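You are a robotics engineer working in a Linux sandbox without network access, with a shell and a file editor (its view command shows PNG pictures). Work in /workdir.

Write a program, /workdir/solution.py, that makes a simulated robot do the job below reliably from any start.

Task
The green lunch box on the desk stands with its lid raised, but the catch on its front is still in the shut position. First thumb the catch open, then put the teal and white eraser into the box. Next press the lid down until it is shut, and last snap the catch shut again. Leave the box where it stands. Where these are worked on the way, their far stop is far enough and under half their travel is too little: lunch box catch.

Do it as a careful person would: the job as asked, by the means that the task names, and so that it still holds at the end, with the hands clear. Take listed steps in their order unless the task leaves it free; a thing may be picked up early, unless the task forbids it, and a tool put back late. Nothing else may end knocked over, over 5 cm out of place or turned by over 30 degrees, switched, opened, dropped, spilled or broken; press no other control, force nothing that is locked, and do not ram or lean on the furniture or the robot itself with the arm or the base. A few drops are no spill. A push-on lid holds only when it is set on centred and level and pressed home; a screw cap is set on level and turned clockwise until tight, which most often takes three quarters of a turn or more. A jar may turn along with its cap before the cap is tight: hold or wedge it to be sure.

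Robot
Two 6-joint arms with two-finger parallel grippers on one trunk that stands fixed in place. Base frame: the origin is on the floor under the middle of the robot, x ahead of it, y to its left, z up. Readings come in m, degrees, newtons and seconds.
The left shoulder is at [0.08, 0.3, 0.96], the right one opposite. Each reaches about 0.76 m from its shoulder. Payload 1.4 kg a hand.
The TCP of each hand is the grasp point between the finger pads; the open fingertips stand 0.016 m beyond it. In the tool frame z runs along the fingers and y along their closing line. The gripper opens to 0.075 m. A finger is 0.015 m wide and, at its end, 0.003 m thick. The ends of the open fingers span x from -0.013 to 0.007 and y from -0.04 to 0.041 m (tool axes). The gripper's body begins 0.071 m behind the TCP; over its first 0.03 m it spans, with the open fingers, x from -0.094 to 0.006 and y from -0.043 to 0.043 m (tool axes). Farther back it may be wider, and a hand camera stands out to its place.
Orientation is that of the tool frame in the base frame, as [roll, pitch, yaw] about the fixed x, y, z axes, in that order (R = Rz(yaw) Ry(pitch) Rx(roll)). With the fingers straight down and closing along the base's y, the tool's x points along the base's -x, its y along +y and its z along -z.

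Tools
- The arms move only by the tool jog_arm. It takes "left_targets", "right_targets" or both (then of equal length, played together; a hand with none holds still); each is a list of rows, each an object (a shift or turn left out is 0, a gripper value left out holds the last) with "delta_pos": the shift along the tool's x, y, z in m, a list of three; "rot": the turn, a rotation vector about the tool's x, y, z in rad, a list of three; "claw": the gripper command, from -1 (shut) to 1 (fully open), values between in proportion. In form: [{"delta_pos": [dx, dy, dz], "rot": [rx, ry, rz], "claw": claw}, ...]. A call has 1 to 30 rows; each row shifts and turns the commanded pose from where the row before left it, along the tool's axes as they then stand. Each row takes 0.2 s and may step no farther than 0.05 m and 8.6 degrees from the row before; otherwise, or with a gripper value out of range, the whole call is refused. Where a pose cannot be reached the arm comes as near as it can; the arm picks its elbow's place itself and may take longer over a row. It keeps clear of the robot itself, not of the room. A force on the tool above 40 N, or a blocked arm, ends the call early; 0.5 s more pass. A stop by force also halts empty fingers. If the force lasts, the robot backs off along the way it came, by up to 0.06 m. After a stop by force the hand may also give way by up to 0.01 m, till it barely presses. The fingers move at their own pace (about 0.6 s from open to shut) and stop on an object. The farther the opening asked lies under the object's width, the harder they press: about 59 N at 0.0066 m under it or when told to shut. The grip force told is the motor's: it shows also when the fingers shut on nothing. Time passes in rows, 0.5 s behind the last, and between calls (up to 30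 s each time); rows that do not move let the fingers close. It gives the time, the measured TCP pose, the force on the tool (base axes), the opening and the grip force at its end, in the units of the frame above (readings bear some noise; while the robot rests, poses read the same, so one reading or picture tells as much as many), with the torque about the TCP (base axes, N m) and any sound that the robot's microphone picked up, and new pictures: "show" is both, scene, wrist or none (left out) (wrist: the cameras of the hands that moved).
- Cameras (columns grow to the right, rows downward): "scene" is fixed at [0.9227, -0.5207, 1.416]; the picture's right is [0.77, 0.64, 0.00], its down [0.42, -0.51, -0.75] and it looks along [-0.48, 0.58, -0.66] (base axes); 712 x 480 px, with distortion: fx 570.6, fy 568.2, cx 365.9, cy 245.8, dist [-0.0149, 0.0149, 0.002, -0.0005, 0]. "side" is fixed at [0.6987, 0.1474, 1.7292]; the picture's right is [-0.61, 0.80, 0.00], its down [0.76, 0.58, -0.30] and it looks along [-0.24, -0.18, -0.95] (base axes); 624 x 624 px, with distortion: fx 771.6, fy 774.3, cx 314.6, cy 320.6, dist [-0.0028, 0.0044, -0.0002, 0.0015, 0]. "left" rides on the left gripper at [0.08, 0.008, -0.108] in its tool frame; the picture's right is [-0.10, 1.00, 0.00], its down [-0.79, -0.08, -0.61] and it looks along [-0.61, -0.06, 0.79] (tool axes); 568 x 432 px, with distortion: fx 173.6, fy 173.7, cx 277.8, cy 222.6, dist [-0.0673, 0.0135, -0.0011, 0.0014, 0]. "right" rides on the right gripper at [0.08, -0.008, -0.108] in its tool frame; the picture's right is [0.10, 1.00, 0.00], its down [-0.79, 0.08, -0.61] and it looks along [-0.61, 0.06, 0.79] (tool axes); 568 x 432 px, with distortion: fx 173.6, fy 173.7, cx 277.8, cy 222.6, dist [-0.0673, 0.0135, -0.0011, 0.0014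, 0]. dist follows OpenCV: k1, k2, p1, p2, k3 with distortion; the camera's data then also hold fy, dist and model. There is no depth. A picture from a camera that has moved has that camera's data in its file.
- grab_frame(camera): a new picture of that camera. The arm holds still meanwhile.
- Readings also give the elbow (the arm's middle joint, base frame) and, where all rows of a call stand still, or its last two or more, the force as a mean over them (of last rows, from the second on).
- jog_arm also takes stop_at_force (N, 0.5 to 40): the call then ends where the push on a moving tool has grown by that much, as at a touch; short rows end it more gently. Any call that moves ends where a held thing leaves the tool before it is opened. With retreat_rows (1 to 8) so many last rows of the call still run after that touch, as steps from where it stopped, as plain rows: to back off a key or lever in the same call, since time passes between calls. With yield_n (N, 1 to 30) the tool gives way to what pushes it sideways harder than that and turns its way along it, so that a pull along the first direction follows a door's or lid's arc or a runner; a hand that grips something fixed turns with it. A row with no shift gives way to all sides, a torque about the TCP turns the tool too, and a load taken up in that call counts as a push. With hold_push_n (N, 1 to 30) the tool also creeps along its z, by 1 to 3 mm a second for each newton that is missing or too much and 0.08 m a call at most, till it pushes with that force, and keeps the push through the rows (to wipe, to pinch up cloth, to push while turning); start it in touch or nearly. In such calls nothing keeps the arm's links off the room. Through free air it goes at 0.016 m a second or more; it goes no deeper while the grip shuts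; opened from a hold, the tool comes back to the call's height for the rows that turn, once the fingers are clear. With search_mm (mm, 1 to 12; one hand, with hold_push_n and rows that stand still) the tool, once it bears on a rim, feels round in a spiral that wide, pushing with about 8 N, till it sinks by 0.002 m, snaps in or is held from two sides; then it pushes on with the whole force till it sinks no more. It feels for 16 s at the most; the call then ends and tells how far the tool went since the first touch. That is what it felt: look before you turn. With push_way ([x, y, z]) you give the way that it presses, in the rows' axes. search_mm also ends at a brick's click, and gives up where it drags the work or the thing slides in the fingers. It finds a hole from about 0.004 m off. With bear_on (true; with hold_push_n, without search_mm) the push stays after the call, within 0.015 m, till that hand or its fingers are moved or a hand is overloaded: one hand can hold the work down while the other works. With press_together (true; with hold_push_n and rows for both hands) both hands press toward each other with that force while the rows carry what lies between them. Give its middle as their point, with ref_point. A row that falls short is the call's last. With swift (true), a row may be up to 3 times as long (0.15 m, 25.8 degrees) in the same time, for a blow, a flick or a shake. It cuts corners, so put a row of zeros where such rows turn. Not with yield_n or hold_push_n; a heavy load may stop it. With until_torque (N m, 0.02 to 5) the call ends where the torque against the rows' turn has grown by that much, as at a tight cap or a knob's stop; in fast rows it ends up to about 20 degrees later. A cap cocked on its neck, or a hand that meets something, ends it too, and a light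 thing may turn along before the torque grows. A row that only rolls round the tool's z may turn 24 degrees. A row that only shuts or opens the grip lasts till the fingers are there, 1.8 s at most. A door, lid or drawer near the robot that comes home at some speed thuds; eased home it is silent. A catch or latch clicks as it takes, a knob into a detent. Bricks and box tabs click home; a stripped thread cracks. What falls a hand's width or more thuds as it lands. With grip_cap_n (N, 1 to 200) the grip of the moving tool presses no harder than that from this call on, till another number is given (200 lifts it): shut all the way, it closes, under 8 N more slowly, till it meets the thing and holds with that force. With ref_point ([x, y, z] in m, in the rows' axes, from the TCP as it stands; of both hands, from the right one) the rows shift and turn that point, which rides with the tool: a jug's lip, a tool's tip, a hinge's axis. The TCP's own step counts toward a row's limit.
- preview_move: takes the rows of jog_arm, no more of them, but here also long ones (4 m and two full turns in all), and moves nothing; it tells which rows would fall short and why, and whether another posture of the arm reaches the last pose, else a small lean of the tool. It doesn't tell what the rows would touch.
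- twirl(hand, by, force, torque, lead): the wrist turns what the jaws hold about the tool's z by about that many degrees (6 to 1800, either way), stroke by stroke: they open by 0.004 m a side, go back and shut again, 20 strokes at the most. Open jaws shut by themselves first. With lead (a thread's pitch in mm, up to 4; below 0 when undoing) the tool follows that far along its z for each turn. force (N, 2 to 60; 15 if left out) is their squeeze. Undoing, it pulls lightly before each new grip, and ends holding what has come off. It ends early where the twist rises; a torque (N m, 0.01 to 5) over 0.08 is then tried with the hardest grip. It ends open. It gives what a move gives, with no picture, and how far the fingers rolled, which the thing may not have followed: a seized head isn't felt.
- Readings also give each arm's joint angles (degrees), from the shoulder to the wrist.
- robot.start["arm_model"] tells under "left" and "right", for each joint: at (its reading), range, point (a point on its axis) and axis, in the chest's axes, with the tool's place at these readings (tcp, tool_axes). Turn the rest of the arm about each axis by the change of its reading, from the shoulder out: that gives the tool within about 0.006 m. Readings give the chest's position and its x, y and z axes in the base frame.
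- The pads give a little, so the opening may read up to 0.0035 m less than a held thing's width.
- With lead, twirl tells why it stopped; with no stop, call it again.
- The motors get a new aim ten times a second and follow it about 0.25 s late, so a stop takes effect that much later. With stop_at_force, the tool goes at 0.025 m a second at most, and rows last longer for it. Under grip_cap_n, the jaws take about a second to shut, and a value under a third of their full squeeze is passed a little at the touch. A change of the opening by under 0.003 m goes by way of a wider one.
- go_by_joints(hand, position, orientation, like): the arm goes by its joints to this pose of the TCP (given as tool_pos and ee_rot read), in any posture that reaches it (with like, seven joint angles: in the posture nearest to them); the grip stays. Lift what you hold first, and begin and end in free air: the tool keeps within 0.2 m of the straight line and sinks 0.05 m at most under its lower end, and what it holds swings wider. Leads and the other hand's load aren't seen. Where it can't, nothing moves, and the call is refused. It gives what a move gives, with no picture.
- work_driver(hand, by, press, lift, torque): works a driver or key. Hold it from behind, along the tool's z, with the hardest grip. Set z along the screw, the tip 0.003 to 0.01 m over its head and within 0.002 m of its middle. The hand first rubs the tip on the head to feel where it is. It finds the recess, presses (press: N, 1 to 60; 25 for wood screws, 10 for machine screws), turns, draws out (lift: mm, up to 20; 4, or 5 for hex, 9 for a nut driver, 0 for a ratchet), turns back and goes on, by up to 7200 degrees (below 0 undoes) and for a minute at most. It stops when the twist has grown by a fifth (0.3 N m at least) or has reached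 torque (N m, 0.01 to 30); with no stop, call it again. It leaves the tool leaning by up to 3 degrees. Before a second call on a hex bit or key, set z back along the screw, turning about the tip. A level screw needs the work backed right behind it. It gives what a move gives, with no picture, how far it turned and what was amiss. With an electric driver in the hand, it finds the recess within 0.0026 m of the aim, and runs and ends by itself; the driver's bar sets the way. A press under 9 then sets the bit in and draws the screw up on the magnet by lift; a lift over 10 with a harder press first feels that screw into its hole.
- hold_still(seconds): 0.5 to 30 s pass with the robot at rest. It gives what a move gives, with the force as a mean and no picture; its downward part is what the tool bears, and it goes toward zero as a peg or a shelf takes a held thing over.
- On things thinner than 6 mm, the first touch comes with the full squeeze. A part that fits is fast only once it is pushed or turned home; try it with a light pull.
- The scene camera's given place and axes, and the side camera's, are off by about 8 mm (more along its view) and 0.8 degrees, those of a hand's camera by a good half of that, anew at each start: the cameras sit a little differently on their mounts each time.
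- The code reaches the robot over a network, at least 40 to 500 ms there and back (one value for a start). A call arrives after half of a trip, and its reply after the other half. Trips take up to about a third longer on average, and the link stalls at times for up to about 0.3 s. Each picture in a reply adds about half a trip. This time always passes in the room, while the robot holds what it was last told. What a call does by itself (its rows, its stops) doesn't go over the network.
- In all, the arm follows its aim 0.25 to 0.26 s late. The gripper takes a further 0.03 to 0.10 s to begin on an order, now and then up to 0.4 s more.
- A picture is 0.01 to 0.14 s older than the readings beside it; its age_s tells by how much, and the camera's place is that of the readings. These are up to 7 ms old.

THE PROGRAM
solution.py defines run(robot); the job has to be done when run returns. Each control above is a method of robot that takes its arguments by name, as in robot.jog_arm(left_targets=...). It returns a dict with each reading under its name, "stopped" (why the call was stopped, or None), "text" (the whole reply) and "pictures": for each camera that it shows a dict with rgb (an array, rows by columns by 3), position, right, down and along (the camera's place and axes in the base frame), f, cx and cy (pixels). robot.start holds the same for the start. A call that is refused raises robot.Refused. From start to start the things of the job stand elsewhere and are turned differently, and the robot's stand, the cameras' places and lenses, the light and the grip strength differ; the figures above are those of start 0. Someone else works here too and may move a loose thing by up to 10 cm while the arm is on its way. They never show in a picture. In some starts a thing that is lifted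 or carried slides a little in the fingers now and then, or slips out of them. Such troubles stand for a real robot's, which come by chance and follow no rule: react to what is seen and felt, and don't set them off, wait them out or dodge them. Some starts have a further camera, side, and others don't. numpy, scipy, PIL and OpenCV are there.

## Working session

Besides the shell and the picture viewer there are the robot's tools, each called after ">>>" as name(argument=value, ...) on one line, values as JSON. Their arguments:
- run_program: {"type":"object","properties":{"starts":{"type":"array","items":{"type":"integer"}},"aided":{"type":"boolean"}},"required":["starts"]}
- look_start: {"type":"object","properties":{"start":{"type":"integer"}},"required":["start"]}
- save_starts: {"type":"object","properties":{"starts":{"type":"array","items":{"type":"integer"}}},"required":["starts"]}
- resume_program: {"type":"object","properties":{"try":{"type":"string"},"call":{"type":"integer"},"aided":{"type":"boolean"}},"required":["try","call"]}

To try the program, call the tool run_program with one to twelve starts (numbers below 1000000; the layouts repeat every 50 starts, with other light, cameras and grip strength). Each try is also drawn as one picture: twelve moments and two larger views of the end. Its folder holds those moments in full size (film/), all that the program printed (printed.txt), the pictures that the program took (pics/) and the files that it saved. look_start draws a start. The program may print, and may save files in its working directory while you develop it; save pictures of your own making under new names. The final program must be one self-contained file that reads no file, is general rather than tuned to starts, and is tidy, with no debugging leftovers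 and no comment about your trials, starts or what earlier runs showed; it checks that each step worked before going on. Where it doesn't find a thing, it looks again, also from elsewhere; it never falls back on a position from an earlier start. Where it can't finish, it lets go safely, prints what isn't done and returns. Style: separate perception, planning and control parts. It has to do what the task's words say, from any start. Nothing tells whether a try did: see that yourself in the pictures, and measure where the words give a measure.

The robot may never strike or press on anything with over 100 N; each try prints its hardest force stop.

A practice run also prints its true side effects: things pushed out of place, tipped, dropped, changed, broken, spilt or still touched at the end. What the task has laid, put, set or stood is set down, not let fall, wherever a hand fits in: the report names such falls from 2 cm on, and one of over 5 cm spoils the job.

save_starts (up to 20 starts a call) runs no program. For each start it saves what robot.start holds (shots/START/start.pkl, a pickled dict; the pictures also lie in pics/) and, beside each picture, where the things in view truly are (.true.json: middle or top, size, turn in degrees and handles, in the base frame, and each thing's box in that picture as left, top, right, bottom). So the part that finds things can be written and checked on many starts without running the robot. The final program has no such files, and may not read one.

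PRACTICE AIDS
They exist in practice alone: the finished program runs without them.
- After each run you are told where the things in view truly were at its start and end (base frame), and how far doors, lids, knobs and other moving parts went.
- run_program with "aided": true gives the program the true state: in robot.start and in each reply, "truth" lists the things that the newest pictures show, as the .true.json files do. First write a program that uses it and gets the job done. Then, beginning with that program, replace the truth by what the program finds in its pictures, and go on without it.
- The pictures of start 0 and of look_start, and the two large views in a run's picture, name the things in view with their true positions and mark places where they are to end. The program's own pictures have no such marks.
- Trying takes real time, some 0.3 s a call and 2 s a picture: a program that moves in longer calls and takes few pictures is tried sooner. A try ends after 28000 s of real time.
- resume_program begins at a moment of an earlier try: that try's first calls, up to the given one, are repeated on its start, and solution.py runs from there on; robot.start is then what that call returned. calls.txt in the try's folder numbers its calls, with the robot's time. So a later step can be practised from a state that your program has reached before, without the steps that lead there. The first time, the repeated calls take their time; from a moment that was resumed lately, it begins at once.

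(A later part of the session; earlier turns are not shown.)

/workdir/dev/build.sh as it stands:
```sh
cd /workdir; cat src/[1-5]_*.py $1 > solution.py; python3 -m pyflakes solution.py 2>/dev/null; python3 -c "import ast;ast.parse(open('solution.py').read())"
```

```bash
cd /workdir && cat src/3_planning.py
```

```text
# --------------------------------------------------------------------------------------
# Planning
# --------------------------------------------------------------------------------------

def wall_distance(points, low, high, inset):
    """Distance to the thin, round-cornered wall of the box or the lid."""
    corner = np.abs(points[:, :2]) - (0.044, 0.080)
    outward = (np.linalg.norm(np.maximum(corner, 0), axis=1)
               + np.minimum(corner.max(1), 0) - 0.025)
    share = np.clip((points[:, 2] - low) / (high - low), 0, 1)
    across = np.abs(outward + inset[0] + share * (inset[1] - inset[0])) - 0.0015
    beyond = np.maximum(low - points[:, 2], points[:, 2] - high)
    return np.hypot(np.maximum(across, 0), np.maximum(beyond, 0))


def block_distance(points, low, high):
    return np.linalg.norm(points - np.clip(points, low, high), axis=1)


def separation(first, second):
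    """Least room between two sets of spheres."""
    return (cdist(first[:, :3], second[:, :3]) - first[:, 3:] - second[:, 3]).min()


def resting(point, R, opening=0.0):
    """The pose with axes R whose lower fingertip rests on a level face at a point."""
    height = 0.001 + 0.005 * abs(R[2, 0]) + (0.002 + opening / 2) * abs(R[2, 1])
    return Pose.putting(TIP, point + height * UP, R)


def outward_sign(side):
    return 1 if side == "left" else -1


def other_side(side):
    return SIDES[side == "left"]


class Stop:
    """A tool pose to be passed, with the state of the hand and the lid at that moment.

    The first `touching` metres of the fingers are meant to meet the box.
    """

    def __init__(self, pose=None, opening=0.0, touching=0.0, lid=None, load=np.zeros((0, 4))):
        self.pose, self.opening, self.touching = pose, opening, touching
        self.lid, self.load = lid, load


class Plan:
    """Named stops of one arm in the frame of a thing, and what they cost."""

    def __init__(self, side, cost, grip=None, **stops):
        self.side, self.cost, self.grip, self.stops = side, cost, grip, stops
        self.joints = None

    def __getitem__(self, name):
        return self.stops[name].pose


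class Grip(NamedTuple):
    """How a hand holds the eraser: its tilt when that lies level, and across which side."""

    side: str
    tilt: float
    lengthwise: bool

    def load(self):
        """Spheres of the eraser in the tool frame once the fingers have squared it."""
        level = aim(0, self.tilt)
        half = 0.022 * level[1 if self.lengthwise else 0]
        middle = TIP + 0.002 * level[2]
        return np.c_[np.linspace(middle - half, middle + half, 5), np.full(5, 0.012)]

    def release_opening(self):
        return FULL_OPENING if self.lengthwise else ERASER_WIDTH + 0.016


class Planner:
    """Chooses postures and routes that the arms reach and that keep them clear."""

    HOOK = millimetres(-70.5, 0, 59.4)
    LID_RIM = millimetres(-69.7, 0, 45.2)
    LID_BACK = millimetres((-75.3, 0, 52.2), (-66.8, 0, 68.2), (-59.1, 0, 73.8))
    SEARCH_PLACES = millimetres((0, 0, 0), (-30, 190, 0), (90, 200, 0), (-30, 330, 0),
                                (-140, 60, 0), (-140, -60, 0), (-30, -190, 0))
    TIPPING_GAP = 0.05
    CARRY_HEIGHT = 0.062
    LEAST_SPARE = np.array([6, 6, 22, 6, 15, 6])
    EASY_SPARE = np.array([20, 20, 50, 20, 35, 20])

    def __init__(self, world):
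        self.world, self.tried = world, []

    def arm_spheres(self, side, q, stop):
        hand = np.vstack(finger_spheres(stop.opening) + [HAND_BODY, stop.load])
        return np.vstack([placed(self.world.tool(side, q), hand)]
                         + self.world.chains[side].link_spheres(q))

    def beam_clearance(self, side, q):
        """Room to the zone round the robot's beam that it will not let a hand enter.

        The robot goes by its own readings there, so this room is surer and counts double.
        """
        hand = self.world.chains[side].forward(q).out(HAND_BODY[:, :3])
        return 2 * (block_distance(hand, *BEAM_ZONE).min() - 0.002)

    def clearance(self, side, q, stop, other=None):
        """Least room between an arm and the desk, the box, the beam and the other arm."""
        world = self.world
        spheres, tool = self.arm_spheres(side, q, stop), world.tool(side, q)
        behind_tip = np.maximum(TIP[2] - tool.into(spheres[:, :3])[:, 2], 0)
        local, radii = world.box().into(spheres[:, :3]), spheres[:, 3]
        in_lid = lid_pose(world.lid if stop.lid is None else stop.lid).into(local)
        in_catch = catch_pose(world.catch).into(local)
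        box = np.min([wall_distance(local, 0.0, RIM, (0.0085, 0.0015)),
                      wall_distance(in_lid, 0.045, LID_TOP, (0.0015, 0.005)),
                      block_distance(in_lid, (-0.062, -0.096, 0.071), (0.06, 0.096, LID_TOP)),
                      block_distance(in_lid, LID_PARTS[1][0], LID_PARTS[1][-1]),
                      block_distance(in_catch, CATCH_PARTS[0][0], CATCH_PARTS[0][-1]),
                      block_distance(in_catch, CATCH_PARTS[1][0], CATCH_PARTS[1][-1])], axis=0)
        room = min((box - radii)[behind_tip >= stop.touching].min(),
                   (local[:, 2] - radii)[behind_tip > 0.05].min(), self.beam_clearance(side, q))
        return room if other is None else min(room, separation(spheres, other) - 0.01)

    def rate(self, plan, frame, alone=True):
        """Solve a plan's stops; add to its cost for strain, tight places and earlier failure.

        An arm that works alone has the other, which waits at its rest, to keep clear of.
        """
        stops, plan.joints, spare = list(plan.stops.values()), [], np.inf
        for stop in stops:
            plan.joints.append(self.world.joints_for(plan.side, frame @ stop.pose))
            spare = np.minimum(spare, self.world.chains[plan.side].spare(plan.joints[-1]))
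            if np.any(spare < self.LEAST_SPARE):
                return False
        checks = list(zip(plan.joints, stops))[::-1]
        for a, b, first, second in zip(plan.joints, plan.joints[1:], stops, stops[1:]):
            count = 1 + int(np.linalg.norm(second.pose.p - first.pose.p) / 0.022)
            stop = max(first, second, key=lambda stop: stop.touching)
            checks += [(a + (b - a) * k / count, stop) for k in range(1, count)]
        room, idle = np.inf, other_side(plan.side)
        waiting = self.arm_spheres(idle, self.rest(idle), Stop()) if alone else None
        for q, stop in checks:
            room = min(room, self.clearance(plan.side, q, stop, waiting))
            if room < 0.002:
                return False
        plan.cost += np.sum((np.maximum(self.EASY_SPARE - spare, 0) / 15) ** 2)
        plan.cost += (max(0.016 - room, 0) / 0.006) ** 2
        plan.cost += sum(np.abs(plan.joints[-1] - other.joints[-1]).max() < 6
                         for other in self.tried if other.side == plan.side)
        return True

    def best(self, plans, frame, count=1, alone=True):
        """The cheapest feasible plans."""
        chosen = []
        for plan in sorted(plans, key=lambda plan: plan.cost):
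            if len(chosen) >= count and plan.cost >= chosen[-1].cost:
                break
            if self.rate(plan, frame, alone):
                chosen = sorted(chosen + [plan], key=lambda plan: plan.cost)[:count]
        return chosen

    def best_pair(self, holds, works):
        """The cheapest plans to hold and to work that keep out of each other's way."""
        box, working = self.world.box(), {}
        for side in SIDES:
            working[side] = [
                (plan, np.vstack([self.arm_spheres(side, q, Stop()) for q in plan.joints[::2]]))
                for plan in self.best(works(side), box, count=20, alone=False)]
        least, chosen = np.inf, None
        for hold in sorted(itertools.chain(*map(holds, SIDES)), key=lambda plan: plan.cost):
            partners = working[other_side(hold.side)]
            if partners and hold.cost + partners[0][0].cost < least and self.rate(hold, box):
                spheres = self.arm_spheres(hold.side, hold.joints[-1], Stop())
                for work, swept in partners:
                    if hold.cost + work.cost >= least:
                        break
                    room = separation(spheres, swept)
                    cost = hold.cost + work.cost + (max(0.035 - room, 0) / 0.01) ** 2
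                    if room > 0.01 and cost < least:
                        least, chosen = cost, (hold, work)
        if chosen is None:
            raise Retry("the two hands cannot both reach the box")
        return chosen

    def bearing(self, side, point):
        """The heading, in the box frame, along which an arm reaches a point of that frame."""
        world = self.world
        return world.chains[side].azimuth(world.box().out(point)) - world.box_yaw

    def presses(self, side, places, height):
        """Ways to bear down with the shut fingertips on a level face of the box."""
        sign, on_lid = outward_sign(side), height > RIM
        for x, y in places:
            point = np.array([x, sign * y, height])
            bearing = self.bearing(side, point)
            for swing, tilt, roll in itertools.product((-15, 0, 15, 30), range(20, 71, 10),
                                                       (0, -45, 45, -90, 90)):
                R = aim(bearing - sign * swing, tilt, roll)
                press, lid = resting(point, R), 0.0 if on_lid else None
                rise = (max(RIM - height, 0) + 0.03) * UP - 0.025 * R[:, 2]
                cost = (swing / 25) ** 2 + (tilt / 40) ** 2 + (roll / 120) ** 2 + (y / 0.08) ** 2
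                yield Plan(side, cost, above=Stop(press.shifted(rise), lid=lid),
                           near=Stop(press.shifted(0.015 * UP), lid=lid),
                           press=Stop(press, touching=0.035 * on_lid, lid=lid))

    def rim_presses(self, side):
        """Ways to lay the shut fingers flat across the rim of the side wall."""
        sign, underside = outward_sign(side), millimetres(4, 0, -6)
        for x, swing, tilt, roll in itertools.product((-0.025, -0.01), (-30, -15, 0, 15),
                                                      (60, 66, 72, 76), (-90, 90)):
            point = np.array([x, sign * 0.1035, RIM + 0.005])
            R = aim(self.bearing(side, point) - sign * swing, tilt, roll)
            press = Pose.putting(underside, point, R)
            cost = 3 + (swing / 25) ** 2 + ((tilt - 70) / 10) ** 2 + (x / 0.03) ** 2
            yield Plan(side, cost, above=Stop(press.shifted(0.04 * UP)),
                       near=Stop(press.shifted(0.02 * UP)), press=Stop(press, touching=0.06))

    def open_box_holds(self, side):
        places = itertools.product((-0.025, -0.01, 0.01), (0.025, 0.045, 0.065))
        return itertools.chain(self.presses(side, places, FLOOR), self.rim_presses(side))

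    def lid_holds(self, side):
        places = [*itertools.product((-0.035, -0.015), (0.03, 0.06)), (-0.042, 0.075)]
        return self.presses(side, places, LID_TOP)

    def catch_openings(self, side):
        """Ways to hook the shut fingers behind the catch and lay it over.

        The fingers lean so that their pull also bears the box down on the desk.
        """
        plate = catch_pose(CATCH_TRAVEL).out(millimetres(-76, 0, 51))
        for heading, tilt in itertools.product(range(-40, 41, 10), range(35, 61, 5)):
            R = aim(heading, tilt)
            hook = Pose.putting(millimetres(6, 0, 2), self.HOOK, R)
            flat = Pose.putting(TIP, plate, R)
            cost = (heading / 18) ** 2 + ((tilt - 45) / 12) ** 2
            yield Plan(side, cost,
                       above=Stop(hook.shifted(millimetres(0, 0, 45))),
                       behind=Stop(hook.shifted(millimetres(7, 0, 4)), touching=0.04),
                       hook=Stop(hook, touching=0.04),
                       over=Stop(flat.shifted(millimetres(0, 0, 16)), touching=0.06),
                       flat=Stop(flat, touching=0.06))

    def catch_closings(self, side):
        """Ways to wedge the shut fingers under the catch, raise it and push it home.

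        Steep fingers need less room, but get less far under the lip and partly drag it up.
        """
        for heading, tilt, roll in itertools.product(range(-30, 31, 10), range(20, 61, 5),
                                                     (-90, 90)):
            R, steep = aim(heading, tilt, roll), max(50 - tilt, 0) / 30
            if abs(heading) <= tilt - 10:
                path = dict(before=(-130 + 10 * steep, 26 + 6 * steep), low=(-118 + 4 * steep, 11),
                            under=(-95 - 6 * steep, 11), rising=(-96, 30), upright=(-91, 43),
                            home=(-80 - 5 * steep, 50))
                yield Plan(side, (heading / 15) ** 2 + ((tilt - 52) / 12) ** 2, **{
                    name: Stop(Pose.putting(TIP, millimetres(x, 0, z), R), touching=0.05, lid=0.0)
                    for name, (x, z) in path.items()})

    def behind_lid(self, R, angle, corner, gap):
        """The pose whose upper finger passes by a gap over a corner of the lid's front."""
        along, upper = R[:, 2], R[:, 1] * np.sign(R[2, 1])
        point = lid_pose(angle).out(self.LID_BACK[corner])
        return Pose.putting(TIP, point + 0.017 * along + (gap - self.TIPPING_GAP / 2) * upper, R)

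    def under_lid(self, R, angle, depth):
        """The pose whose lower finger carries the lid's rim, so far behind its tip."""
        along, upper = R[:, 2], R[:, 1] * np.sign(R[2, 1])
        rim = lid_pose(angle).out(self.LID_RIM)
        return Pose.putting(TIP, rim + depth * along + FULL_OPENING / 2 * upper, R)

    def lid_closings(self, side, bite):
        """Ways to straddle the lid's edge, tip it forward and lower it on one finger."""
        start, gap = self.world.lid, self.TIPPING_GAP
        for heading, first, last, roll in itertools.product(
                range(-30, 31, 10), range(30, 81, 5), (50, 58, 66), (-90, 90)):
            def axes(angle):
                return aim(heading, np.interp(angle, (10, start), (last, first)), roll)

            R = axes(start)
            corner = np.argmax(lid_pose(start).out(self.LID_BACK) @ (R[:, 1] * np.sign(R[2, 1])))
            around = self.behind_lid(R, start, corner, 0.012)
            stops = dict(before=Stop(around.shifted(-0.07 * R[:, 2]), gap),
                         around=Stop(around, gap))
            for angle in np.arange(start, 52, -7):
                pose = self.behind_lid(axes(angle), angle, corner, -bite)
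                stops[f"tip {angle:.0f}"] = Stop(pose, gap, 0.085, angle)
            for angle, depth in ((32, 20), (22, 17), (12, 14), (6, 11)):
                pose = self.under_lid(axes(angle), angle, depth / 1000)
                stops[f"lower {angle}"] = Stop(pose, FULL_OPENING, 0.085, angle)
            stops["out"] = Stop(pose.shifted(millimetres(-25, 0, 5)), FULL_OPENING, 0.085, 0.0)
            cost = (heading / 10) ** 2 + ((first - 40) / 15) ** 2 + ((last - 56) / 12) ** 2
            yield Plan(side, cost, **stops)

    def grasps(self, eraser):
        """Ways to take the eraser across its width or its length, in its own frame."""
        yaw = np.degrees(np.arctan2(eraser.R[1, 0], eraser.R[0, 0]))
        for side, swing, tilt in itertools.product(SIDES, range(-70, 71, 5), range(0, 71, 5)):
            heading = self.world.chains[side].azimuth(eraser.p) - yaw + swing
            skew = abs((heading + 90) % 180 - 90)
            lengthwise = skew > 45
            skew = 90 - skew if lengthwise else skew
            if skew <= (8 if lengthwise else 40):
                opening = FULL_OPENING if lengthwise else 0.045 + 0.0005 * skew
                past_middle = 0.004 * np.sin(np.radians(tilt)) * about_z(heading)[:, 0]
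                pose = resting(past_middle, aim(heading, tilt))
                cost = ((skew / 12) ** 2 + (swing / 40) ** 2 + ((tilt - 20) / 25) ** 2
                        + 3 * lengthwise)
                yield Plan(side, cost, Grip(side, tilt, lengthwise),
                           above=Stop(pose.shifted(self.CARRY_HEIGHT * UP), opening),
                           down=Stop(pose, opening))

    def puts(self, grip, places, leans):
        """Ways to set the held eraser down at places of the box frame."""
        load, opening = grip.load(), grip.release_opening()
        for point, cost in places:
            bearing = self.bearing(grip.side, point)
            for swing, (pitch, roll) in itertools.product((-30, -15, 0, 15, 30), leans):
                R = aim(bearing + swing, grip.tilt + pitch, roll)
                pose = resting(point + 0.0004 * abs(pitch) * UP, R, opening)
                awkward = (swing / 40) ** 2 + (pitch / 8) ** 2 + (roll / 12) ** 2
                yield Plan(grip.side, cost + awkward, grip,
                           above=Stop(pose.shifted(self.CARRY_HEIGHT * UP), opening, load=load),
                           down=Stop(pose, opening, load=load))

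    def put_in_box(self, grip):
        """The best way to set the held eraser on the floor of the box, or None."""
        places = [(np.array([x, y, FLOOR]), (x / 0.04) ** 2 + (y / 0.1) ** 2)
                  for x in (-0.02, 0.0, 0.018) for y in (-0.04, -0.02, 0.0, 0.02, 0.04, 0.055)]
        leans = [(pitch, 0) for pitch in (-20, -10, 0, 5, 10, 20)]
        return next(iter(self.best(self.puts(grip, places, leans), self.world.box())), None)

    def transfer(self, eraser, put_in_box):
        """The cheapest grasp that has a put to follow, with their cost, or None."""
        least, chosen = np.inf, None
        for grasp in sorted(self.grasps(eraser), key=lambda plan: plan.cost):
            if grasp.cost < least and self.rate(grasp, eraser) and grasp.cost < least:
                put = put_in_box(grasp.grip)
                if put and grasp.cost + put.cost < least:
                    least, chosen = grasp.cost + put.cost, grasp
        return chosen and (least, chosen)

    def put_on_desk(self, grip, put_in_box):
        """The best way to leave the eraser beside the box for a better grasp, or None."""
        box, options = self.world.box(), []
        places = [(box.into(box.p + (x, outward_sign(grip.side) * y, 0)), 0.0)
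                  for x in (-0.025, 0.0) for y in (0.18, 0.22)]
        for put in self.best(self.puts(grip, places, [(0, 0)]), box, count=20):
            tool = box @ put["down"]
            yaw = np.degrees(np.arctan2(tool.R[1, 1], tool.R[0, 1])) + 90 * (not grip.lengthwise)
            lying = Pose([*tool.out(TIP)[:2], self.world.desk], about_z(yaw))
            onward = self.transfer(lying, put_in_box)
            if onward:
                put.cost += onward[0]
                options.append(put)
        return min(options, key=lambda put: put.cost, default=None)

    def grasp(self, put_in_box):
        """The best grasp of the eraser, if need be one for setting it down on the way."""
        eraser = self.world.eraser()
        direct = self.transfer(eraser, put_in_box)
        if direct:
            return direct[1]
        for grasp in self.best(self.grasps(eraser), eraser, count=4):
            if self.put_on_desk(grasp.grip, put_in_box):
                return grasp
        raise Retry("the eraser is out of reach")

    def detours(self, side, start, goal):
        """Lists of poses that an arm may go by, the least roundabout first."""
        world = self.world
        first, last = world.tool(side, start), world.tool(side, goal)
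        middle = Pose((first.p + last.p) / 2, world.tool(side, (start + goal) / 2).R)
        ways = np.array([UP, -world.box().R[:, 0], [0, outward_sign(side), 0]])
        amounts = itertools.product((0, 0.02, 0.045, 0.08, 0.14), (0, 0.05, 0.1),
                                    (0, 0.07, 0.16, 0.24))
        for shift in sorted(np.array(list(amounts)) @ ways, key=np.linalg.norm):
            ends = [first.shifted(shift), last.shifted(shift)]
            for detour in ([middle.shifted(shift)], ends[:1], ends[1:], ends):
                yield detour, np.linalg.norm(shift)

    def route(self, side, start, goal, stop, other):
        """Joint waypoints from start to goal that keep clear, by a detour if need be."""
        world, direct = self.world, [] if len(stop.load) else [([], 0.0)]
        wanted = min(0.013 if len(stop.load) else 0.025,
                     *(self.clearance(side, q, stop, other) - 0.002 for q in (start, goal)))
        lowest = min(world.tool(side, q).p[2] for q in (start, goal)) - 0.01
        best_room, best_path = min(wanted - 0.005, 0.0), None
        for detour, size in itertools.chain(direct, self.detours(side, start, goal)):
            path = [start] + [world.joints_for(side, pose) for pose in detour] + [goal]
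            if any(np.any(world.chains[side].spare(q) < self.LEAST_SPARE) for q in path[1:-1]):
                continue
            room = np.inf
            for q in np.vstack([np.linspace(a, b, 2 + int(np.abs(b - a).max() / 2.5))
                                for a, b in zip(path, path[1:])]):
                room = min(room, self.clearance(side, q, stop, other),
                           wanted + world.tool(side, q).p[2] - lowest)
                if room <= best_room:
                    break
            if room > best_room:
                best_room, best_path = room, path[1:]
            if best_path and best_room >= wanted - 2 * size * abs(wanted):
                break
        if best_path is None:
            raise Retry(f"the {side} arm finds no clear route")
        return best_path

    def standoff(self, side, stop, other):
        """The joint angles a little short of a stop, where the arm's error does no harm."""
        box = self.world.box()
        options = [self.world.joints_for(side, box @ stop.pose.shifted(millimetres(x, 0, z)))
                   for x, z in ((-12, 12), (-6, 14), (0, 17))]
        return max(options, key=lambda q: min(self.clearance(side, q, stop, other), 0.02))

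    def way_out(self, side, q, stop, other):
        """The end of a straight move that takes a hand away from whatever is near it."""
        world, tool = self.world, self.world.tool(side, q)
        back = -world.box().R[:, 0]

        def room(shift):
            path = [world.joints_for(side, tool.shifted(share * shift))
                    for share in np.linspace(0.15, 1, 7)]
            if world.chains[side].spare(path[-1]).min() < 3:
                return -np.inf
            rooms = [self.clearance(side, q, stop, other) for q in path]
            return min(rooms) + 0.2 * min(rooms[-1], 0.03)

        shifts = [0.065 * UP, 0.065 * UP + 0.02 * back, -0.08 * tool.R[:, 2],
                  0.04 * UP + 0.05 * back, 0.01 * UP + 0.06 * back, 0.01 * UP + 0.035 * back]
        return tool.shifted(max(shifts, key=room))

    def rest(self, side, height=0.17, inward=5):
        """The joint angles at which an arm waits, clear of the work."""
        sign = outward_sign(side)
        pose = Pose([0.33, sign * 0.36, self.world.desk + height], aim(-sign * inward, 10))
        return self.world.joints_for(side, pose)

    def lookout(self, point):
        """A pose of either hand from which its camera sees a point of the desk, or None."""
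        plans = []
        for side, swing, tilt, beyond, height in itertools.product(
                SIDES, (0, -25, 25), (10, 20, 30, 40), (0.0, -0.04, -0.08), (0.1, 0.15)):
            heading = self.world.chains[side].azimuth(point) + swing
            tip = point + height * UP + beyond * about_z(heading)[:, 0]
            cost = (swing / 25) ** 2 + (tilt / 25) ** 2 + (beyond / 0.06) ** 2 + 10 * height
            pose = Pose.putting(TIP, tip, aim(heading, tilt))
            plans.append(Plan(side, cost, look=Stop(pose, FULL_OPENING)))
        return next(iter(self.best(plans, Pose(np.zeros(3), np.eye(3)))), None)
```

View /workdir/dev/m1.png

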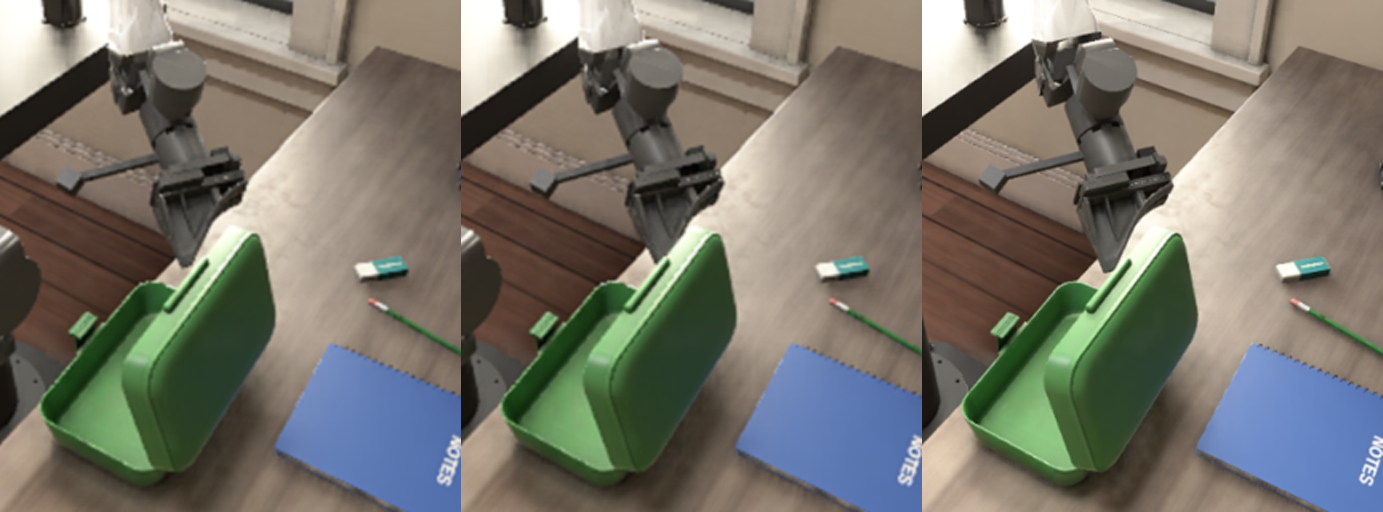

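```bash
cd /workdir && python3 - <<'E'
import cv2,numpy as np
a=cv2.imread('runs/041_start615/pics/020_left.png');b=cv2.imread('runs/041_start615/pics/047_left.png')
c=cv2.imread('runs/041_start615/pics/017_side.png');d=cv2.imread('runs/041_start615/pics/042_side.png')
print(a.shape,c.shape)
top=np.hstack([a,b]);bot=cv2.resize(np.hstack([c,d]),(top.shape[1],int(c.shape[0]*top.shape[1]/(2*c.shape[1]))))
cv2.imwrite('dev/m2.png',np.vstack([top,bot]))
E
python3 dev/y2.py runs/042_start615 runs/043_start615 runs/038_start161; cat dev/y2.py
```

```text
(432, 568, 3) (624, 624, 3)
042_start615
   19l _o..d_down 68mm 11.6d [ 0.1  2.4  1.4  7.8  1.  -1.1]
   37r _o.._open 48mm 9.3d [ 0.3  1.3  1.5  6.4 -1.2  0.2]
   39r _o.._open 58mm 11.2d [ 0.3  1.6  2.   7.5 -1.4  0.1]
   41r _o.._open 69mm 13.3d [ 0.3  1.9  2.3  9.  -1.7  0.1]
   43r _o.._open 69mm 13.3d [ 0.4  1.9  2.4  8.9 -1.7  0.1]
043_start615
   19l oc..d_down 72mm 12.3d [ 0.   2.8  1.4  8.2  0.9 -1.2]
038_start161
   43l oc..d_down 78mm 12.1d [-0.1  2.9  1.6  7.6  0.9 -1.1]
   151r sl..d_down 63mm 10.9d [-0.1  3.8  3.   4.  -1.8  0.8]
import sys,glob,pickle
exec(''.join(open(f).read() for f in sorted(glob.glob('/workdir/src/[1-5]_*.py'))))
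np.set_printoptions(precision=1,suppress=True,linewidth=200)
for r in sys.argv[1:]:
    L=pickle.load(open(f'{r}/log.pkl','rb'));C={s:Chain(L['start'],s) for s in SIDES};o=[]
    for n,side,who,cmd,q,h,b,lag in L['joints']:
        d,a=C[side].forward(cmd).gap(C[side].forward(q))
        if d>0.04 or a>9: o.append(f"{n}{side[0]} {who[:2]}..{who[-6:]} {d*1000:.0f}mm {a:.1f}d {cmd-q}")
    print(r[5:],*o,sep='\n   ')
```

```bash
cd /workdir && cat runs/044_start615/printed.txt | cut -c1-300 | head -50; sed -n '/^def run/,$p' runs/044_start615/solution.py | tail -60; cat dev/dbg.py
```

```text
slow 70 L0.11 rows19 stopped in row 19 
mid 70 L0.11 rows10 stopped in row 10 
calls 70 20/4d/0.5 30/5d/0.3 39/7d/1.1 49/9d/1.3 59/11d/1.7 69/13d/2.0 78/14d/2.7 87/16d/3.9 96/17d/5.4 L0.10999999999999999 rows2 stopped in row 2 (
fast 70 74/14d/2.2 L0.11 rows1 stopped in row 1 (
two 70 40/7d/0.9 74/14d/2.3
slow 70 L0.11 rows19 stopped in row 19 
mid 70 L0.11 rows10 stopped in row 10 
calls 70 20/4d/1.1 30/6d/0.3 40/7d/0.8 49/9d/2.3 59/11d/2.0 68/12d/2.6 78/14d/3.1 87/16d/4.0 96/17d/5.6 105/19d/6.6
fast 70 74/13d/2.6 L0.11 rows1 stopped in row 1 (
two 70 40/7d/0.7 74/14d/2.3
slow 45 104/19d/5.1
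mid 45 L0.11 rows11 stopped in row 11 
calls 45 20/3d/0.6 29/5d/1.3 39/7d/1.8 48/9d/1.8 58/10d/3.2 67/12d/2.6 76/13d/3.3 86/15d/3.9 95/17d/4.6 104/19d/5.0
fast 45 72/13d/2.8 L0.11 rows1 stopped in row 1 (
two 45 39/7d/1.8 72/13d/3.3
slow 45 L0.11 rows21 stopped in row 21 
mid 45 L0.11 rows11 stopped in row 11 
calls 45 20/3d/0.8 29/5d/1.3 39/7d/1.8 48/9d/3.1 58/10d/1.9 68/12d/3.0 77/14d/3.6 86/15d/4.0 95/17d/4.5 L0.10999999999999999 rows1 stopped in row 1 (
fast 45 72/13d/3.3 L0.11 rows1 stopped in row 1 (
two 45 39/7d/1.8 72/13d/3.0
Done: the eraser is in the lunch box, and lid and catch are shut.
sounds [] calls 206 real 378
_old_misses=Outline.misses
def _misses(self,view,*a):
    r=_old_misses(self,view,*a);_H.append(f"{view.name[:2]}{10*np.sum(np.abs(r)<1.5)/max(self.count,1):.0f}"+('' if self.count>=60 else f'/{self.count}'));del _H[:-8];return r
Outline.misses=_misses
def _keep(kind,self,x,P,views):
    _LOG.append(dict(n=_N[0],kind=kind,x=x,P=P,after=self.x.copy(),mounts={k:(m.p,m.R) for k,m in self.mounts.items()},truth=dict(_T),views=[_pack(v) for v in views]))
_old_track=World.fit_box
def _track(self,views,*a,**k):
    x,P=self.x.copy(),self.P.copy();ok=_old_track(self,views,*a,**k);_keep('box',self,x,P,views)
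    jump=[(self.box().into(self.tool(v.name,v.joints[v.name]).out(TIP))-self.box(x).into(self.tool(v.name,v.joints[v.name],x).out(TIP)))*1000 for v in views if v.name in SIDES]
    _say(f"  {_N[0]} BOX[{len(_LOG)-1}]",ok,*_H[-len(views):],*[np.round(j).astype(int) for j in jump],f"{self.x[0]*1000:.0f},{self.x[1]*1000:.0f},{self.x[3]:.0f} L{self.lid:.1f} C{self.catch:.0f}",_truth());return ok
World.fit_box=_track
_PK={}
def _pack(v):
    if id(v) not in _PK: _PK[id(v)]=v.rgb,dict(name=v.name,joints=v.joints,openings=v.openings,picture=dict(rgb=v.rgb,position=v.stated.p,right=v.stated.R[:,0],down=v.stated.R[:,1],along=v.stated.R[:,2],f=v.focal[0],fy=v.focal[1],cx=v.centre[0],cy=v.centre[1],dist=v.distortion))
    r=_PK.pop(id(v))[1];return r
_old_adopt=World.adopt
def _adopt(self,S):
    x,P=self.x.copy(),self.P.copy();ok=_old_adopt(self,S);e=_T.get('eraser');_keep('eraser',self,x,P,[s.view for s in S])
    _say(f"  {_N[0]} ERASER[{len(_LOG)-1}]",ok,*[f'{s.view.name[:2]}:{s.score:.2f}' for s in S],*_H[-1:],f"at {self.x[6]*1000:.0f},{self.x[7]*1000:.0f},{self.x[8]:.0f}",e and (e['centre'],e['yaw'],e['tilt']));return ok
World.adopt=_adopt
if _NOSIDE:
    _wrap(Rig,'__init__',lambda self,r,*a:setattr(self,'cameras',['scene']))
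_wrap(Planner,'best_pair',lambda s,r,*a:_say('PAIR',*[f'{p.side} {p.cost:.1f} {_desc(list(p.stops.values())[-1].pose)}' for p in r]))
_run=run
def run(robot):
    import traceback,builtins
    t=_tm.time();g=globals();g['print']=lambda *a:(_say('>>>',*a),builtins.print(*a))
    try: _run(robot)
    except Exception: print(traceback.format_exc()[-1500:])
    open('trace.txt','w').write('\n'.join(_OUT)+'\n');_pk.dump(dict(log=_LOG,joints=_J,start={k:v for k,v in robot.start.items() if k!='pictures'}),open('log.pkl','wb'))
    builtins.print('sounds',[o.split()[1]+o.split()[-1][1:-2] for o in _OUT if 'heard' in o],'calls',_N[0],'real',round(_tm.time()-t))
def _call2(self,r,name,**k):
    for s,a in self.arms.items():
        if s+'_targets' in k and 'left_tool_pos' in r:
            d,an=a.chain.forward(a.command).gap(a.chain.forward(a.q))
            if d>.035 or r['stopped']: _say('   lead',_N[0],s[0],f'{d*1000:.0f}mm {an:.1f}d rows {len(k[s+"_targets"])}',a.command-a.q,'force',r[s+'_wrist_force'],r[s+'_ft_torque'])
_wrap(Rig,'call',_call2)

def _exp(self):
    arm=self.arms['left'];w=self.world;arm.grip(0.0)
    def trial(name,tilt,leads,step):
        P=resting(np.array([.56,.26,w.desk]),aim(-10,tilt,-90))
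        self.travel(arm,P.shifted(.05*UP));arm.settle(P.shifted(.02*UP),.003);arm.move([P.shifted(-.012*UP)],Arm.GENTLE)
        q=arm.q.copy();d=np.degrees(arm.chain.tip_levers(q)@(-UP)/Arm.STIFFNESS);g=arm.chain.forward(q).gap(arm.chain.forward(q+d))[0];o=[];tip=arm.tip
        try:
            for L in leads:
                n=len(arm.rows(arm.command,q+d*L/g,step));arm.send([q+d*L/g],step);gap=arm.chain.forward(arm.q).gap(arm.chain.forward(arm.command))
                o.append(f'{gap[0]*1000:.0f}/{gap[1]:.0f}d/{np.linalg.norm(arm.tip-tip)*1000:.1f}')
        except Retry as e: o.append(f'L{L} rows{n} {str(e)[:18]}')
        print(name,tilt,*o)
        arm.ease();arm.move([P.shifted(.05*UP)]);arm.reseat()
    for tilt in (70,45):
        for k in range(2):
            trial('slow',tilt,[.11],.005)
            trial('mid',tilt,[.11],.01)
            trial('calls',tilt,np.arange(.02,.111,.01),.01)
            trial('fast',tilt,[.075,.11],.04)
            trial('two',tilt,[.04,.075],.01)
_wrap(Job,'__init__',lambda self,r,*a:setattr(self,'steps',[('x',lambda:_exp(self))]))


import pickle as _pk, time as _tm
np.set_printoptions(precision=1, suppress=True, linewidth=220)
_NOSIDE = False; _LOG = []; _T = {}; _OUT = []
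def _say(*a):
    _OUT.append(' '.join(str(x) for x in a))
def _desc(P):
    z=P.R[:,2];tip=P.out(TIP)*1000;az=np.degrees(np.arctan2(z[1],z[0]));t=np.degrees(np.arccos(-z[2]))
    return f"({tip[0]:.0f},{tip[1]:.0f},{tip[2]:.0f} a{az:.0f} t{t:.0f} r{np.degrees(turn_vector(aim(az,t).T@P.R)[2]):.0f})"
def _caller():
    import sys
    f=sys._getframe(2);n=[]
    while f:
        if isinstance(f.f_locals.get('self'),Job) and f.f_code.co_name not in('do','w'): n.append(f.f_code.co_name)
        f=f.f_back
    return '.'.join(n[::-1]).replace('open_catch','oc').replace('stow_eraser','se').replace('shut_lid','sl').replace('shut_catch','sc')
def _wrap(cls,name,after):
    old=getattr(cls,name)
    def w(self,*a,**k):
        r=old(self,*a,**k);after(self,r,*a,**k);return r
    setattr(cls,name,w)
_N=[0]
def _call(self,r,name,**k):
    _N[0]+=1
    if r.get('truth'):
        for t in (r['truth'] if isinstance(r['truth'],list) else r['truth'].values()): _T[t['name']]=t
    extra={k:v for k,v in r.items() if (not k.startswith(('left','right','chest')) or 'reach' in k or 'short' in k) and k not in('text','time','truth','pictures','stops so far') and v}
    if extra: _say('   !',_N[0],extra)
_wrap(Rig,'call',_call)
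_J=[]
def _send(self,r,*a,**k):
    _J.append((_N[0],self.side,_caller(),self.command.copy(),self.q.copy(),self.heading.copy(),self.bias.copy(),self.lag.copy()))
    J=self.chain.tip_levers(self.q);w=1/np.array([.4,1.,.8,.08,.04,.04]);F=np.linalg.lstsq(J*w[:,None],self.STIFFNESS*np.radians(self.command-self.bias-self.q)*w,rcond=None)[0]
    _say(f"{_N[0]} {self.rig.reading['time']:.0f}s {self.side[0]} {_caller()}",_desc(self.world.box().inverse()@self.tool),'F',np.round(F@self.world.box().R).astype(int),f'op {self.opening*1000:.0f}')
_wrap(Arm,'send',_send)
def _truth():
    if 'lunch box' not in _T: return ''
    b=_T['lunch box'];return f"| {b['centre'][0]*1000:.0f},{b['centre'][1]*1000:.0f},{b['yaw']+90:.0f} tilt {b['tilt']} L{_T.get('lunch box lid',{}).get('now')} C{_T.get('lunch box catch',{}).get('now')}"
_H=[]
_old_misses=Outline.misses
def _misses(self,view,*a):
    r=_old_misses(self,view,*a);_H.append(f"{view.name[:2]}{10*np.sum(np.abs(r)<1.5)/max(self.count,1):.0f}"+('' if self.count>=60 else f'/{self.count}'));del _H[:-8];return r
Outline.misses=_misses
def _keep(kind,self,x,P,views):
    _LOG.append(dict(n=_N[0],kind=kind,x=x,P=P,after=self.x.copy(),mounts={k:(m.p,m.R) for k,m in self.mounts.items()},truth=dict(_T),views=[_pack(v) for v in views]))
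_old_track=World.fit_box
def _track(self,views,*a,**k):
    x,P=self.x.copy(),self.P.copy();ok=_old_track(self,views,*a,**k);_keep('box',self,x,P,views)
    jump=[(self.box().into(self.tool(v.name,v.joints[v.name]).out(TIP))-self.box(x).into(self.tool(v.name,v.joints[v.name],x).out(TIP)))*1000 for v in views if v.name in SIDES]
    _say(f"  {_N[0]} BOX[{len(_LOG)-1}]",ok,*_H[-len(views):],*[np.round(j).astype(int) for j in jump],f"{self.x[0]*1000:.0f},{self.x[1]*1000:.0f},{self.x[3]:.0f} L{self.lid:.1f} C{self.catch:.0f}",_truth());return ok
World.fit_box=_track
_PK={}
def _pack(v):
    if id(v) not in _PK: _PK[id(v)]=v.rgb,dict(name=v.name,joints=v.joints,openings=v.openings,picture=dict(rgb=v.rgb,position=v.stated.p,right=v.stated.R[:,0],down=v.stated.R[:,1],along=v.stated.R[:,2],f=v.focal[0],fy=v.focal[1],cx=v.centre[0],cy=v.centre[1],dist=v.distortion))
    r=_PK.pop(id(v))[1];return r
_old_adopt=World.adopt
def _adopt(self,S):
    x,P=self.x.copy(),self.P.copy();ok=_old_adopt(self,S);e=_T.get('eraser');_keep('eraser',self,x,P,[s.view for s in S])
    _say(f"  {_N[0]} ERASER[{len(_LOG)-1}]",ok,*[f'{s.view.name[:2]}:{s.score:.2f}' for s in S],*_H[-1:],f"at {self.x[6]*1000:.0f},{self.x[7]*1000:.0f},{self.x[8]:.0f}",e and (e['centre'],e['yaw'],e['tilt']));return ok
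World.adopt=_adopt
if _NOSIDE:
    _wrap(Rig,'__init__',lambda self,r,*a:setattr(self,'cameras',['scene']))
_wrap(Planner,'best_pair',lambda s,r,*a:_say('PAIR',*[f'{p.side} {p.cost:.1f} {_desc(list(p.stops.values())[-1].pose)}' for p in r]))
_run=run
def run(robot):
    import traceback,builtins
    t=_tm.time();g=globals();g['print']=lambda *a:(_say('>>>',*a),builtins.print(*a))
    try: _run(robot)
    except Exception: print(traceback.format_exc()[-1500:])
    open('trace.txt','w').write('\n'.join(_OUT)+'\n');_pk.dump(dict(log=_LOG,joints=_J,start={k:v for k,v in robot.start.items() if k!='pictures'}),open('log.pkl','wb'))
    builtins.print('sounds',[o.split()[1]+o.split()[-1][1:-2] for o in _OUT if 'heard' in o],'calls',_N[0],'real',round(_tm.time()-t))
def _call2(self,r,name,**k):
    for s,a in self.arms.items():
        if s+'_targets' in k and 'left_tool_pos' in r:
            d,an=a.chain.forward(a.command).gap(a.chain.forward(a.q))
            if d>.035 or r['stopped']: _say('   lead',_N[0],s[0],f'{d*1000:.0f}mm {an:.1f}d rows {len(k[s+"_targets"])}',a.command-a.q,'force',r[s+'_wrist_force'],r[s+'_ft_torque'])
_wrap(Rig,'call',_call2)
```

```bash
cd /workdir && cat > /tmp/tail.py <<'E'

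def run(robot):
    import pickle
    np.set_printoptions(precision=1, suppress=True, linewidth=200)
    r=robot.start
    print(r['text'][:1500])
    for c in ('scene','side','left','right'): robot.grab_frame(camera=c)
E
sh dev/build.sh /tmp/tail.py; sed -n 1,140p src/1_models.py
```

```text
"""Open the lunch box's catch, put the eraser in, shut the lid and snap the catch shut.

Lengths are in metres, angles in degrees and forces in newtons. The box frame has its
origin on the desk under the middle of the box, x toward the hinge, y left and z up.
"""
import contextlib
import functools
import itertools
from typing import NamedTuple

import cv2
import numpy as np
from scipy.ndimage import gaussian_filter1d, map_coordinates
from scipy.spatial.distance import cdist
from scipy.spatial.transform import Rotation

SIDES = ("left", "right")
UP = np.array([0.0, 0.0, 1.0])


class Retry(Exception):
    """This attempt at a step has failed; the step may be begun again after a new look."""


class GiveUp(Exception):
    """The job cannot be carried on safely."""


# --------------------------------------------------------------------------------------
# Geometry
# --------------------------------------------------------------------------------------

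def turn(vector):
    """Rotation matrix of a rotation vector in radians."""
    return cv2.Rodrigues(np.array(vector, float))[0]


def turn_vector(matrix):
    return Rotation.from_matrix(matrix).as_rotvec()


def squared(matrix):
    """The rotation nearest to a matrix of rounded axes."""
    return Rotation.from_matrix(matrix).as_matrix()


def about_y(angle):
    return turn([0.0, np.radians(angle), 0.0])


def about_z(angle):
    return turn([0.0, 0.0, np.radians(angle)])


def aim(azimuth, tilt, roll=0.0):
    """Tool axes with the fingers leaning by tilt from straight down toward azimuth."""
    return about_z(azimuth) @ about_y(180.0 - tilt) @ about_z(roll)


def unit(vectors):
    return vectors / (np.linalg.norm(vectors, axis=-1, keepdims=True) + 1e-12)


def millimetres(*values):
    return np.array(values, float) / 1000.0


class Pose:
    """A rigid placement: origin p and axes R."""

    def __init__(self, p, R):
        self.p, self.R = np.array(p, float), R

    @classmethod
    def putting(cls, point, target, R):
        """The pose with axes R that puts its own point at target."""
        return cls(target - R @ point, R)

    def __matmul__(self, other):
        return Pose(self.out(other.p), self.R @ other.R)

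    def out(self, points):
        return np.asarray(points) @ self.R.T + self.p

    def into(self, points):
        return (points - self.p) @ self.R

    def inverse(self):
        return Pose(-self.p @ self.R, self.R.T)

    def shifted(self, shift):
        return Pose(self.p + shift, self.R)

    def nudged(self, change):
        """Shifted by change[:3] and turned about its origin by change[3:] radians."""
        return Pose(self.p + change[:3], turn(change[3:]) @ self.R)

    def toward(self, other, share):
        swing = turn(share * turn_vector(other.R @ self.R.T))
        return Pose(self.p + share * (other.p - self.p), swing @ self.R)

    def gap(self, other):
        """Distance and angle to another pose."""
        angle = np.linalg.norm(turn_vector(other.R @ self.R.T))
        return np.linalg.norm(other.p - self.p), np.degrees(angle)


def cuboid(low, high):
    return np.array(list(itertools.product(*zip(low, high))), float)


def rounded_ring(half_x, half_y, radius, z):
    """Points along a level rectangle with round corners."""
    points = []
    for quarter, (sx, sy) in enumerate([(1, 1), (-1, 1), (-1, -1), (1, -1)]):
        for angle in np.radians(90 * quarter + np.linspace(0, 90, 7)):
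            points.append([sx * (half_x - radius) + radius * np.cos(angle),
                           sy * (half_y - radius) + radius * np.sin(angle), z])
    return np.array(points)


# --------------------------------------------------------------------------------------
# Models of the things and of the robot
# --------------------------------------------------------------------------------------

DESK_HEIGHT = 0.76
FLOOR, RIM, LID_TOP = millimetres(2.5, 43, 74)
HINGE, PIVOT = millimetres(71, 0, 44), millimetres(-72, 0, 30)
LID_TRAVEL, CATCH_TRAVEL = 105.0, 80.0
BODY = np.vstack([rounded_ring(69, 105, 25, 43), rounded_ring(62.9, 98.9, 24, 6),
                  rounded_ring(60, 96, 20, 0)]) / 1000
LID_PARTS = [np.vstack([rounded_ring(68.5, 105, 25, 45.2), rounded_ring(65.6, 102, 22, 68.2),
                        rounded_ring(58, 94.4, 19, 73.8)]) / 1000 - millimetres(1.2, 0, 0),
             cuboid((-75.3, -32.7, 47.2), (-66, 32.7, 52.2)) / 1000]
CATCH_PARTS = [cuboid((-78, -15.8, 28), (-76, 15.8, 59.4)) / 1000,
               cuboid((-85.8, -15.8, 57.4), (-71.2, 15.8, 59.4)) / 1000]

ERASER_LENGTH, ERASER_WIDTH, ERASER_HEIGHT = millimetres(62, 22, 12)
SLEEVE_FROM, SLEEVE_TO = millimetres(-30.5, 9.5)
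ERASER_BODY = cuboid((-ERASER_LENGTH / 2, -ERASER_WIDTH / 2, 0),
```

>>> resume_program(try="041_start615", call=19, aided=true)

```text
start 615: the program ran to its end; ended at 52 s after 4 calls; force stops 0; side effects: none; picture: runs/045_start615/film.png
truly, at the start (base frame, m): lunch box catch middle [0.448, -0.145, 0.807], turned to 0.0 degrees (shut 0.0, open 80.0); eraser middle [0.658, 0.154, 0.766], turned -133.0 degrees; lunch box middle [0.526, -0.14, 0.781], turned -87.0 degrees; lunch box lid middle [0.6, -0.136, 0.881], turned to 75.0 degrees (shut 0.0, open 105.0); toy car middle [0.691, 0.39, 0.773], turned -70.0 degrees; rear wheel middle [0.684, 0.41, 0.766], turned to 0.0 degrees (shut 0.0, open 360.0); front wheel middle [0.698, 0.37, 0.766], turned to 0.0 degrees (shut 0.0, open 360.0); coin middle [0.75, 0.25, 0.761], turned -90.0 degrees; tumbler middle [0.78, -0.27, 0.806], turned -90.0 degrees; letter block middle [0.801, 0.35, 0.777], turned -102.0 degrees; pencil middle [0.751, 0.09, 0.764], turned -8.0 degrees; sponge middle [0.77, -0.51, 0.778]
truly, at the end (base frame, m): lunch box catch middle [0.448, -0.144, 0.807], turned to 0.0 degrees (shut 0.0, open 80.0); eraser middle [0.658, 0.154, 0.766], turned -133.0 degrees; lunch box middle [0.526, -0.14, 0.781], turned -87.0 degrees; lunch box lid middle [0.6, -0.136, 0.881], turned to 75.1 degrees (shut 0.0, open 105.0); notebook middle [0.766, -0.05, 0.766], turned -86.0 degrees; pencil middle [0.751, 0.09, 0.764], turned -8.0 degrees; tumbler middle [0.78, -0.27, 0.806], turned -90.0 degrees; coin middle [0.75, 0.25, 0.761], turned -90.0 degrees; coin middle [0.84, 0.195, 0.761], turned -90.0 degrees; coin middle [0.83, 0.25, 0.761], turned -90.0 degrees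; sponge middle [0.77, -0.51, 0.778]; money tin middle [0.901, 0.18, 0.805], turned -90.0 degrees; front wheel middle [0.698, 0.37, 0.766], turned to 0.0 degrees (shut 0.0, open 360.0)
truly, parts that move: lunch box catch turns from 0 (shut) to 80 (open) degrees: 0 at the start, 0 to 0 on the way, 0 at the end; lunch box lid turns from 0 (shut) to 105 (open) degrees: 75 at the start, 75 to 75.1 on the way, 75.1 at the end; rear wheel turns from 0 (shut) to 360 (open) degrees: 0 at the start, 0 to 0 on the way, 0 at the end; front wheel turns from 0 (shut) to 360 (open) degrees: 0 at the start, 0 to 0 on the way, 0 at the end
time: 50.8
left_tool_pos: [0.5279, -0.0355, 0.7977]
left_ee_rot: [-110.2, -0.1, -126.0]
left_wrist_force: [0.0, -0.1, -0.8]
left_ft_torque: [-0.07, -0.04, 0.0]
left_opening: 0.0002
left_finger_force: 43.8
left_joint angles: [29.5, 56.4, 0.0, 110.7, -56.9, 83.9, 87.8]
left_elbow: [0.2668, 0.1816, 1.1057]
right_tool_pos: [0.3978, -0.2984, 0.8845]
right_ee_rot: [179.6, 0.2, -179.7]
right_wrist_force: [0.2, 0.4, -0.4]
right_ft_torque: [0.02, -0.01, 0.0]
right_opening: 0.0101
right_finger_force: 0.1
right_joint angles: [0.1, 26.7, 0.0, 93.3, 59.8, 89.6, -0.3]
right_elbow: [0.1962, -0.2991, 1.1937]
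left joints allow a turn about the tool's z of: [210.0, -30.0]
chest position: [0.0001, 0.0, 0.9599]
chest axes: [[1.0, 0.0, 0.0], [0.0, 1.0, 0.0], [0.0, 0.0, 1.0]]
stops so far: 1
stopped in row 8 (left hand): the arm was blocked (hand on something outside); the commanded pose is now the measured one
```

```bash
cd /workdir && ls runs/045_start615/pics && python3 - <<'E'
import cv2,numpy as np,glob
g=lambda n:cv2.imread(sorted(glob.glob(f'runs/045_start615/pics/*_{n}.png'))[-1])
s,d,l,r=map(g,('scene','side','left','right'))
print(s.shape,d.shape,l.shape)
def fit(im,h=480): return cv2.resize(im,(int(im.shape[1]*h/im.shape[0]),h))
top=np.hstack([fit(s),fit(d)]);bot=np.hstack([fit(l),fit(r)])
w=max(top.shape[1],bot.shape[1]);pad=lambda a:np.pad(a,((0,0),(0,w-a.shape[1]),(0,0)))
cv2.imwrite('dev/m1.png',np.vstack([pad(top),pad(bot)]))
E
```

```text
025_scene.json
025_scene.png
026_side.json
026_side.png
027_left.json
027_left.png
028_right.json
028_right.png
(480, 712, 3) (624, 624, 3) (432, 568, 3)
```

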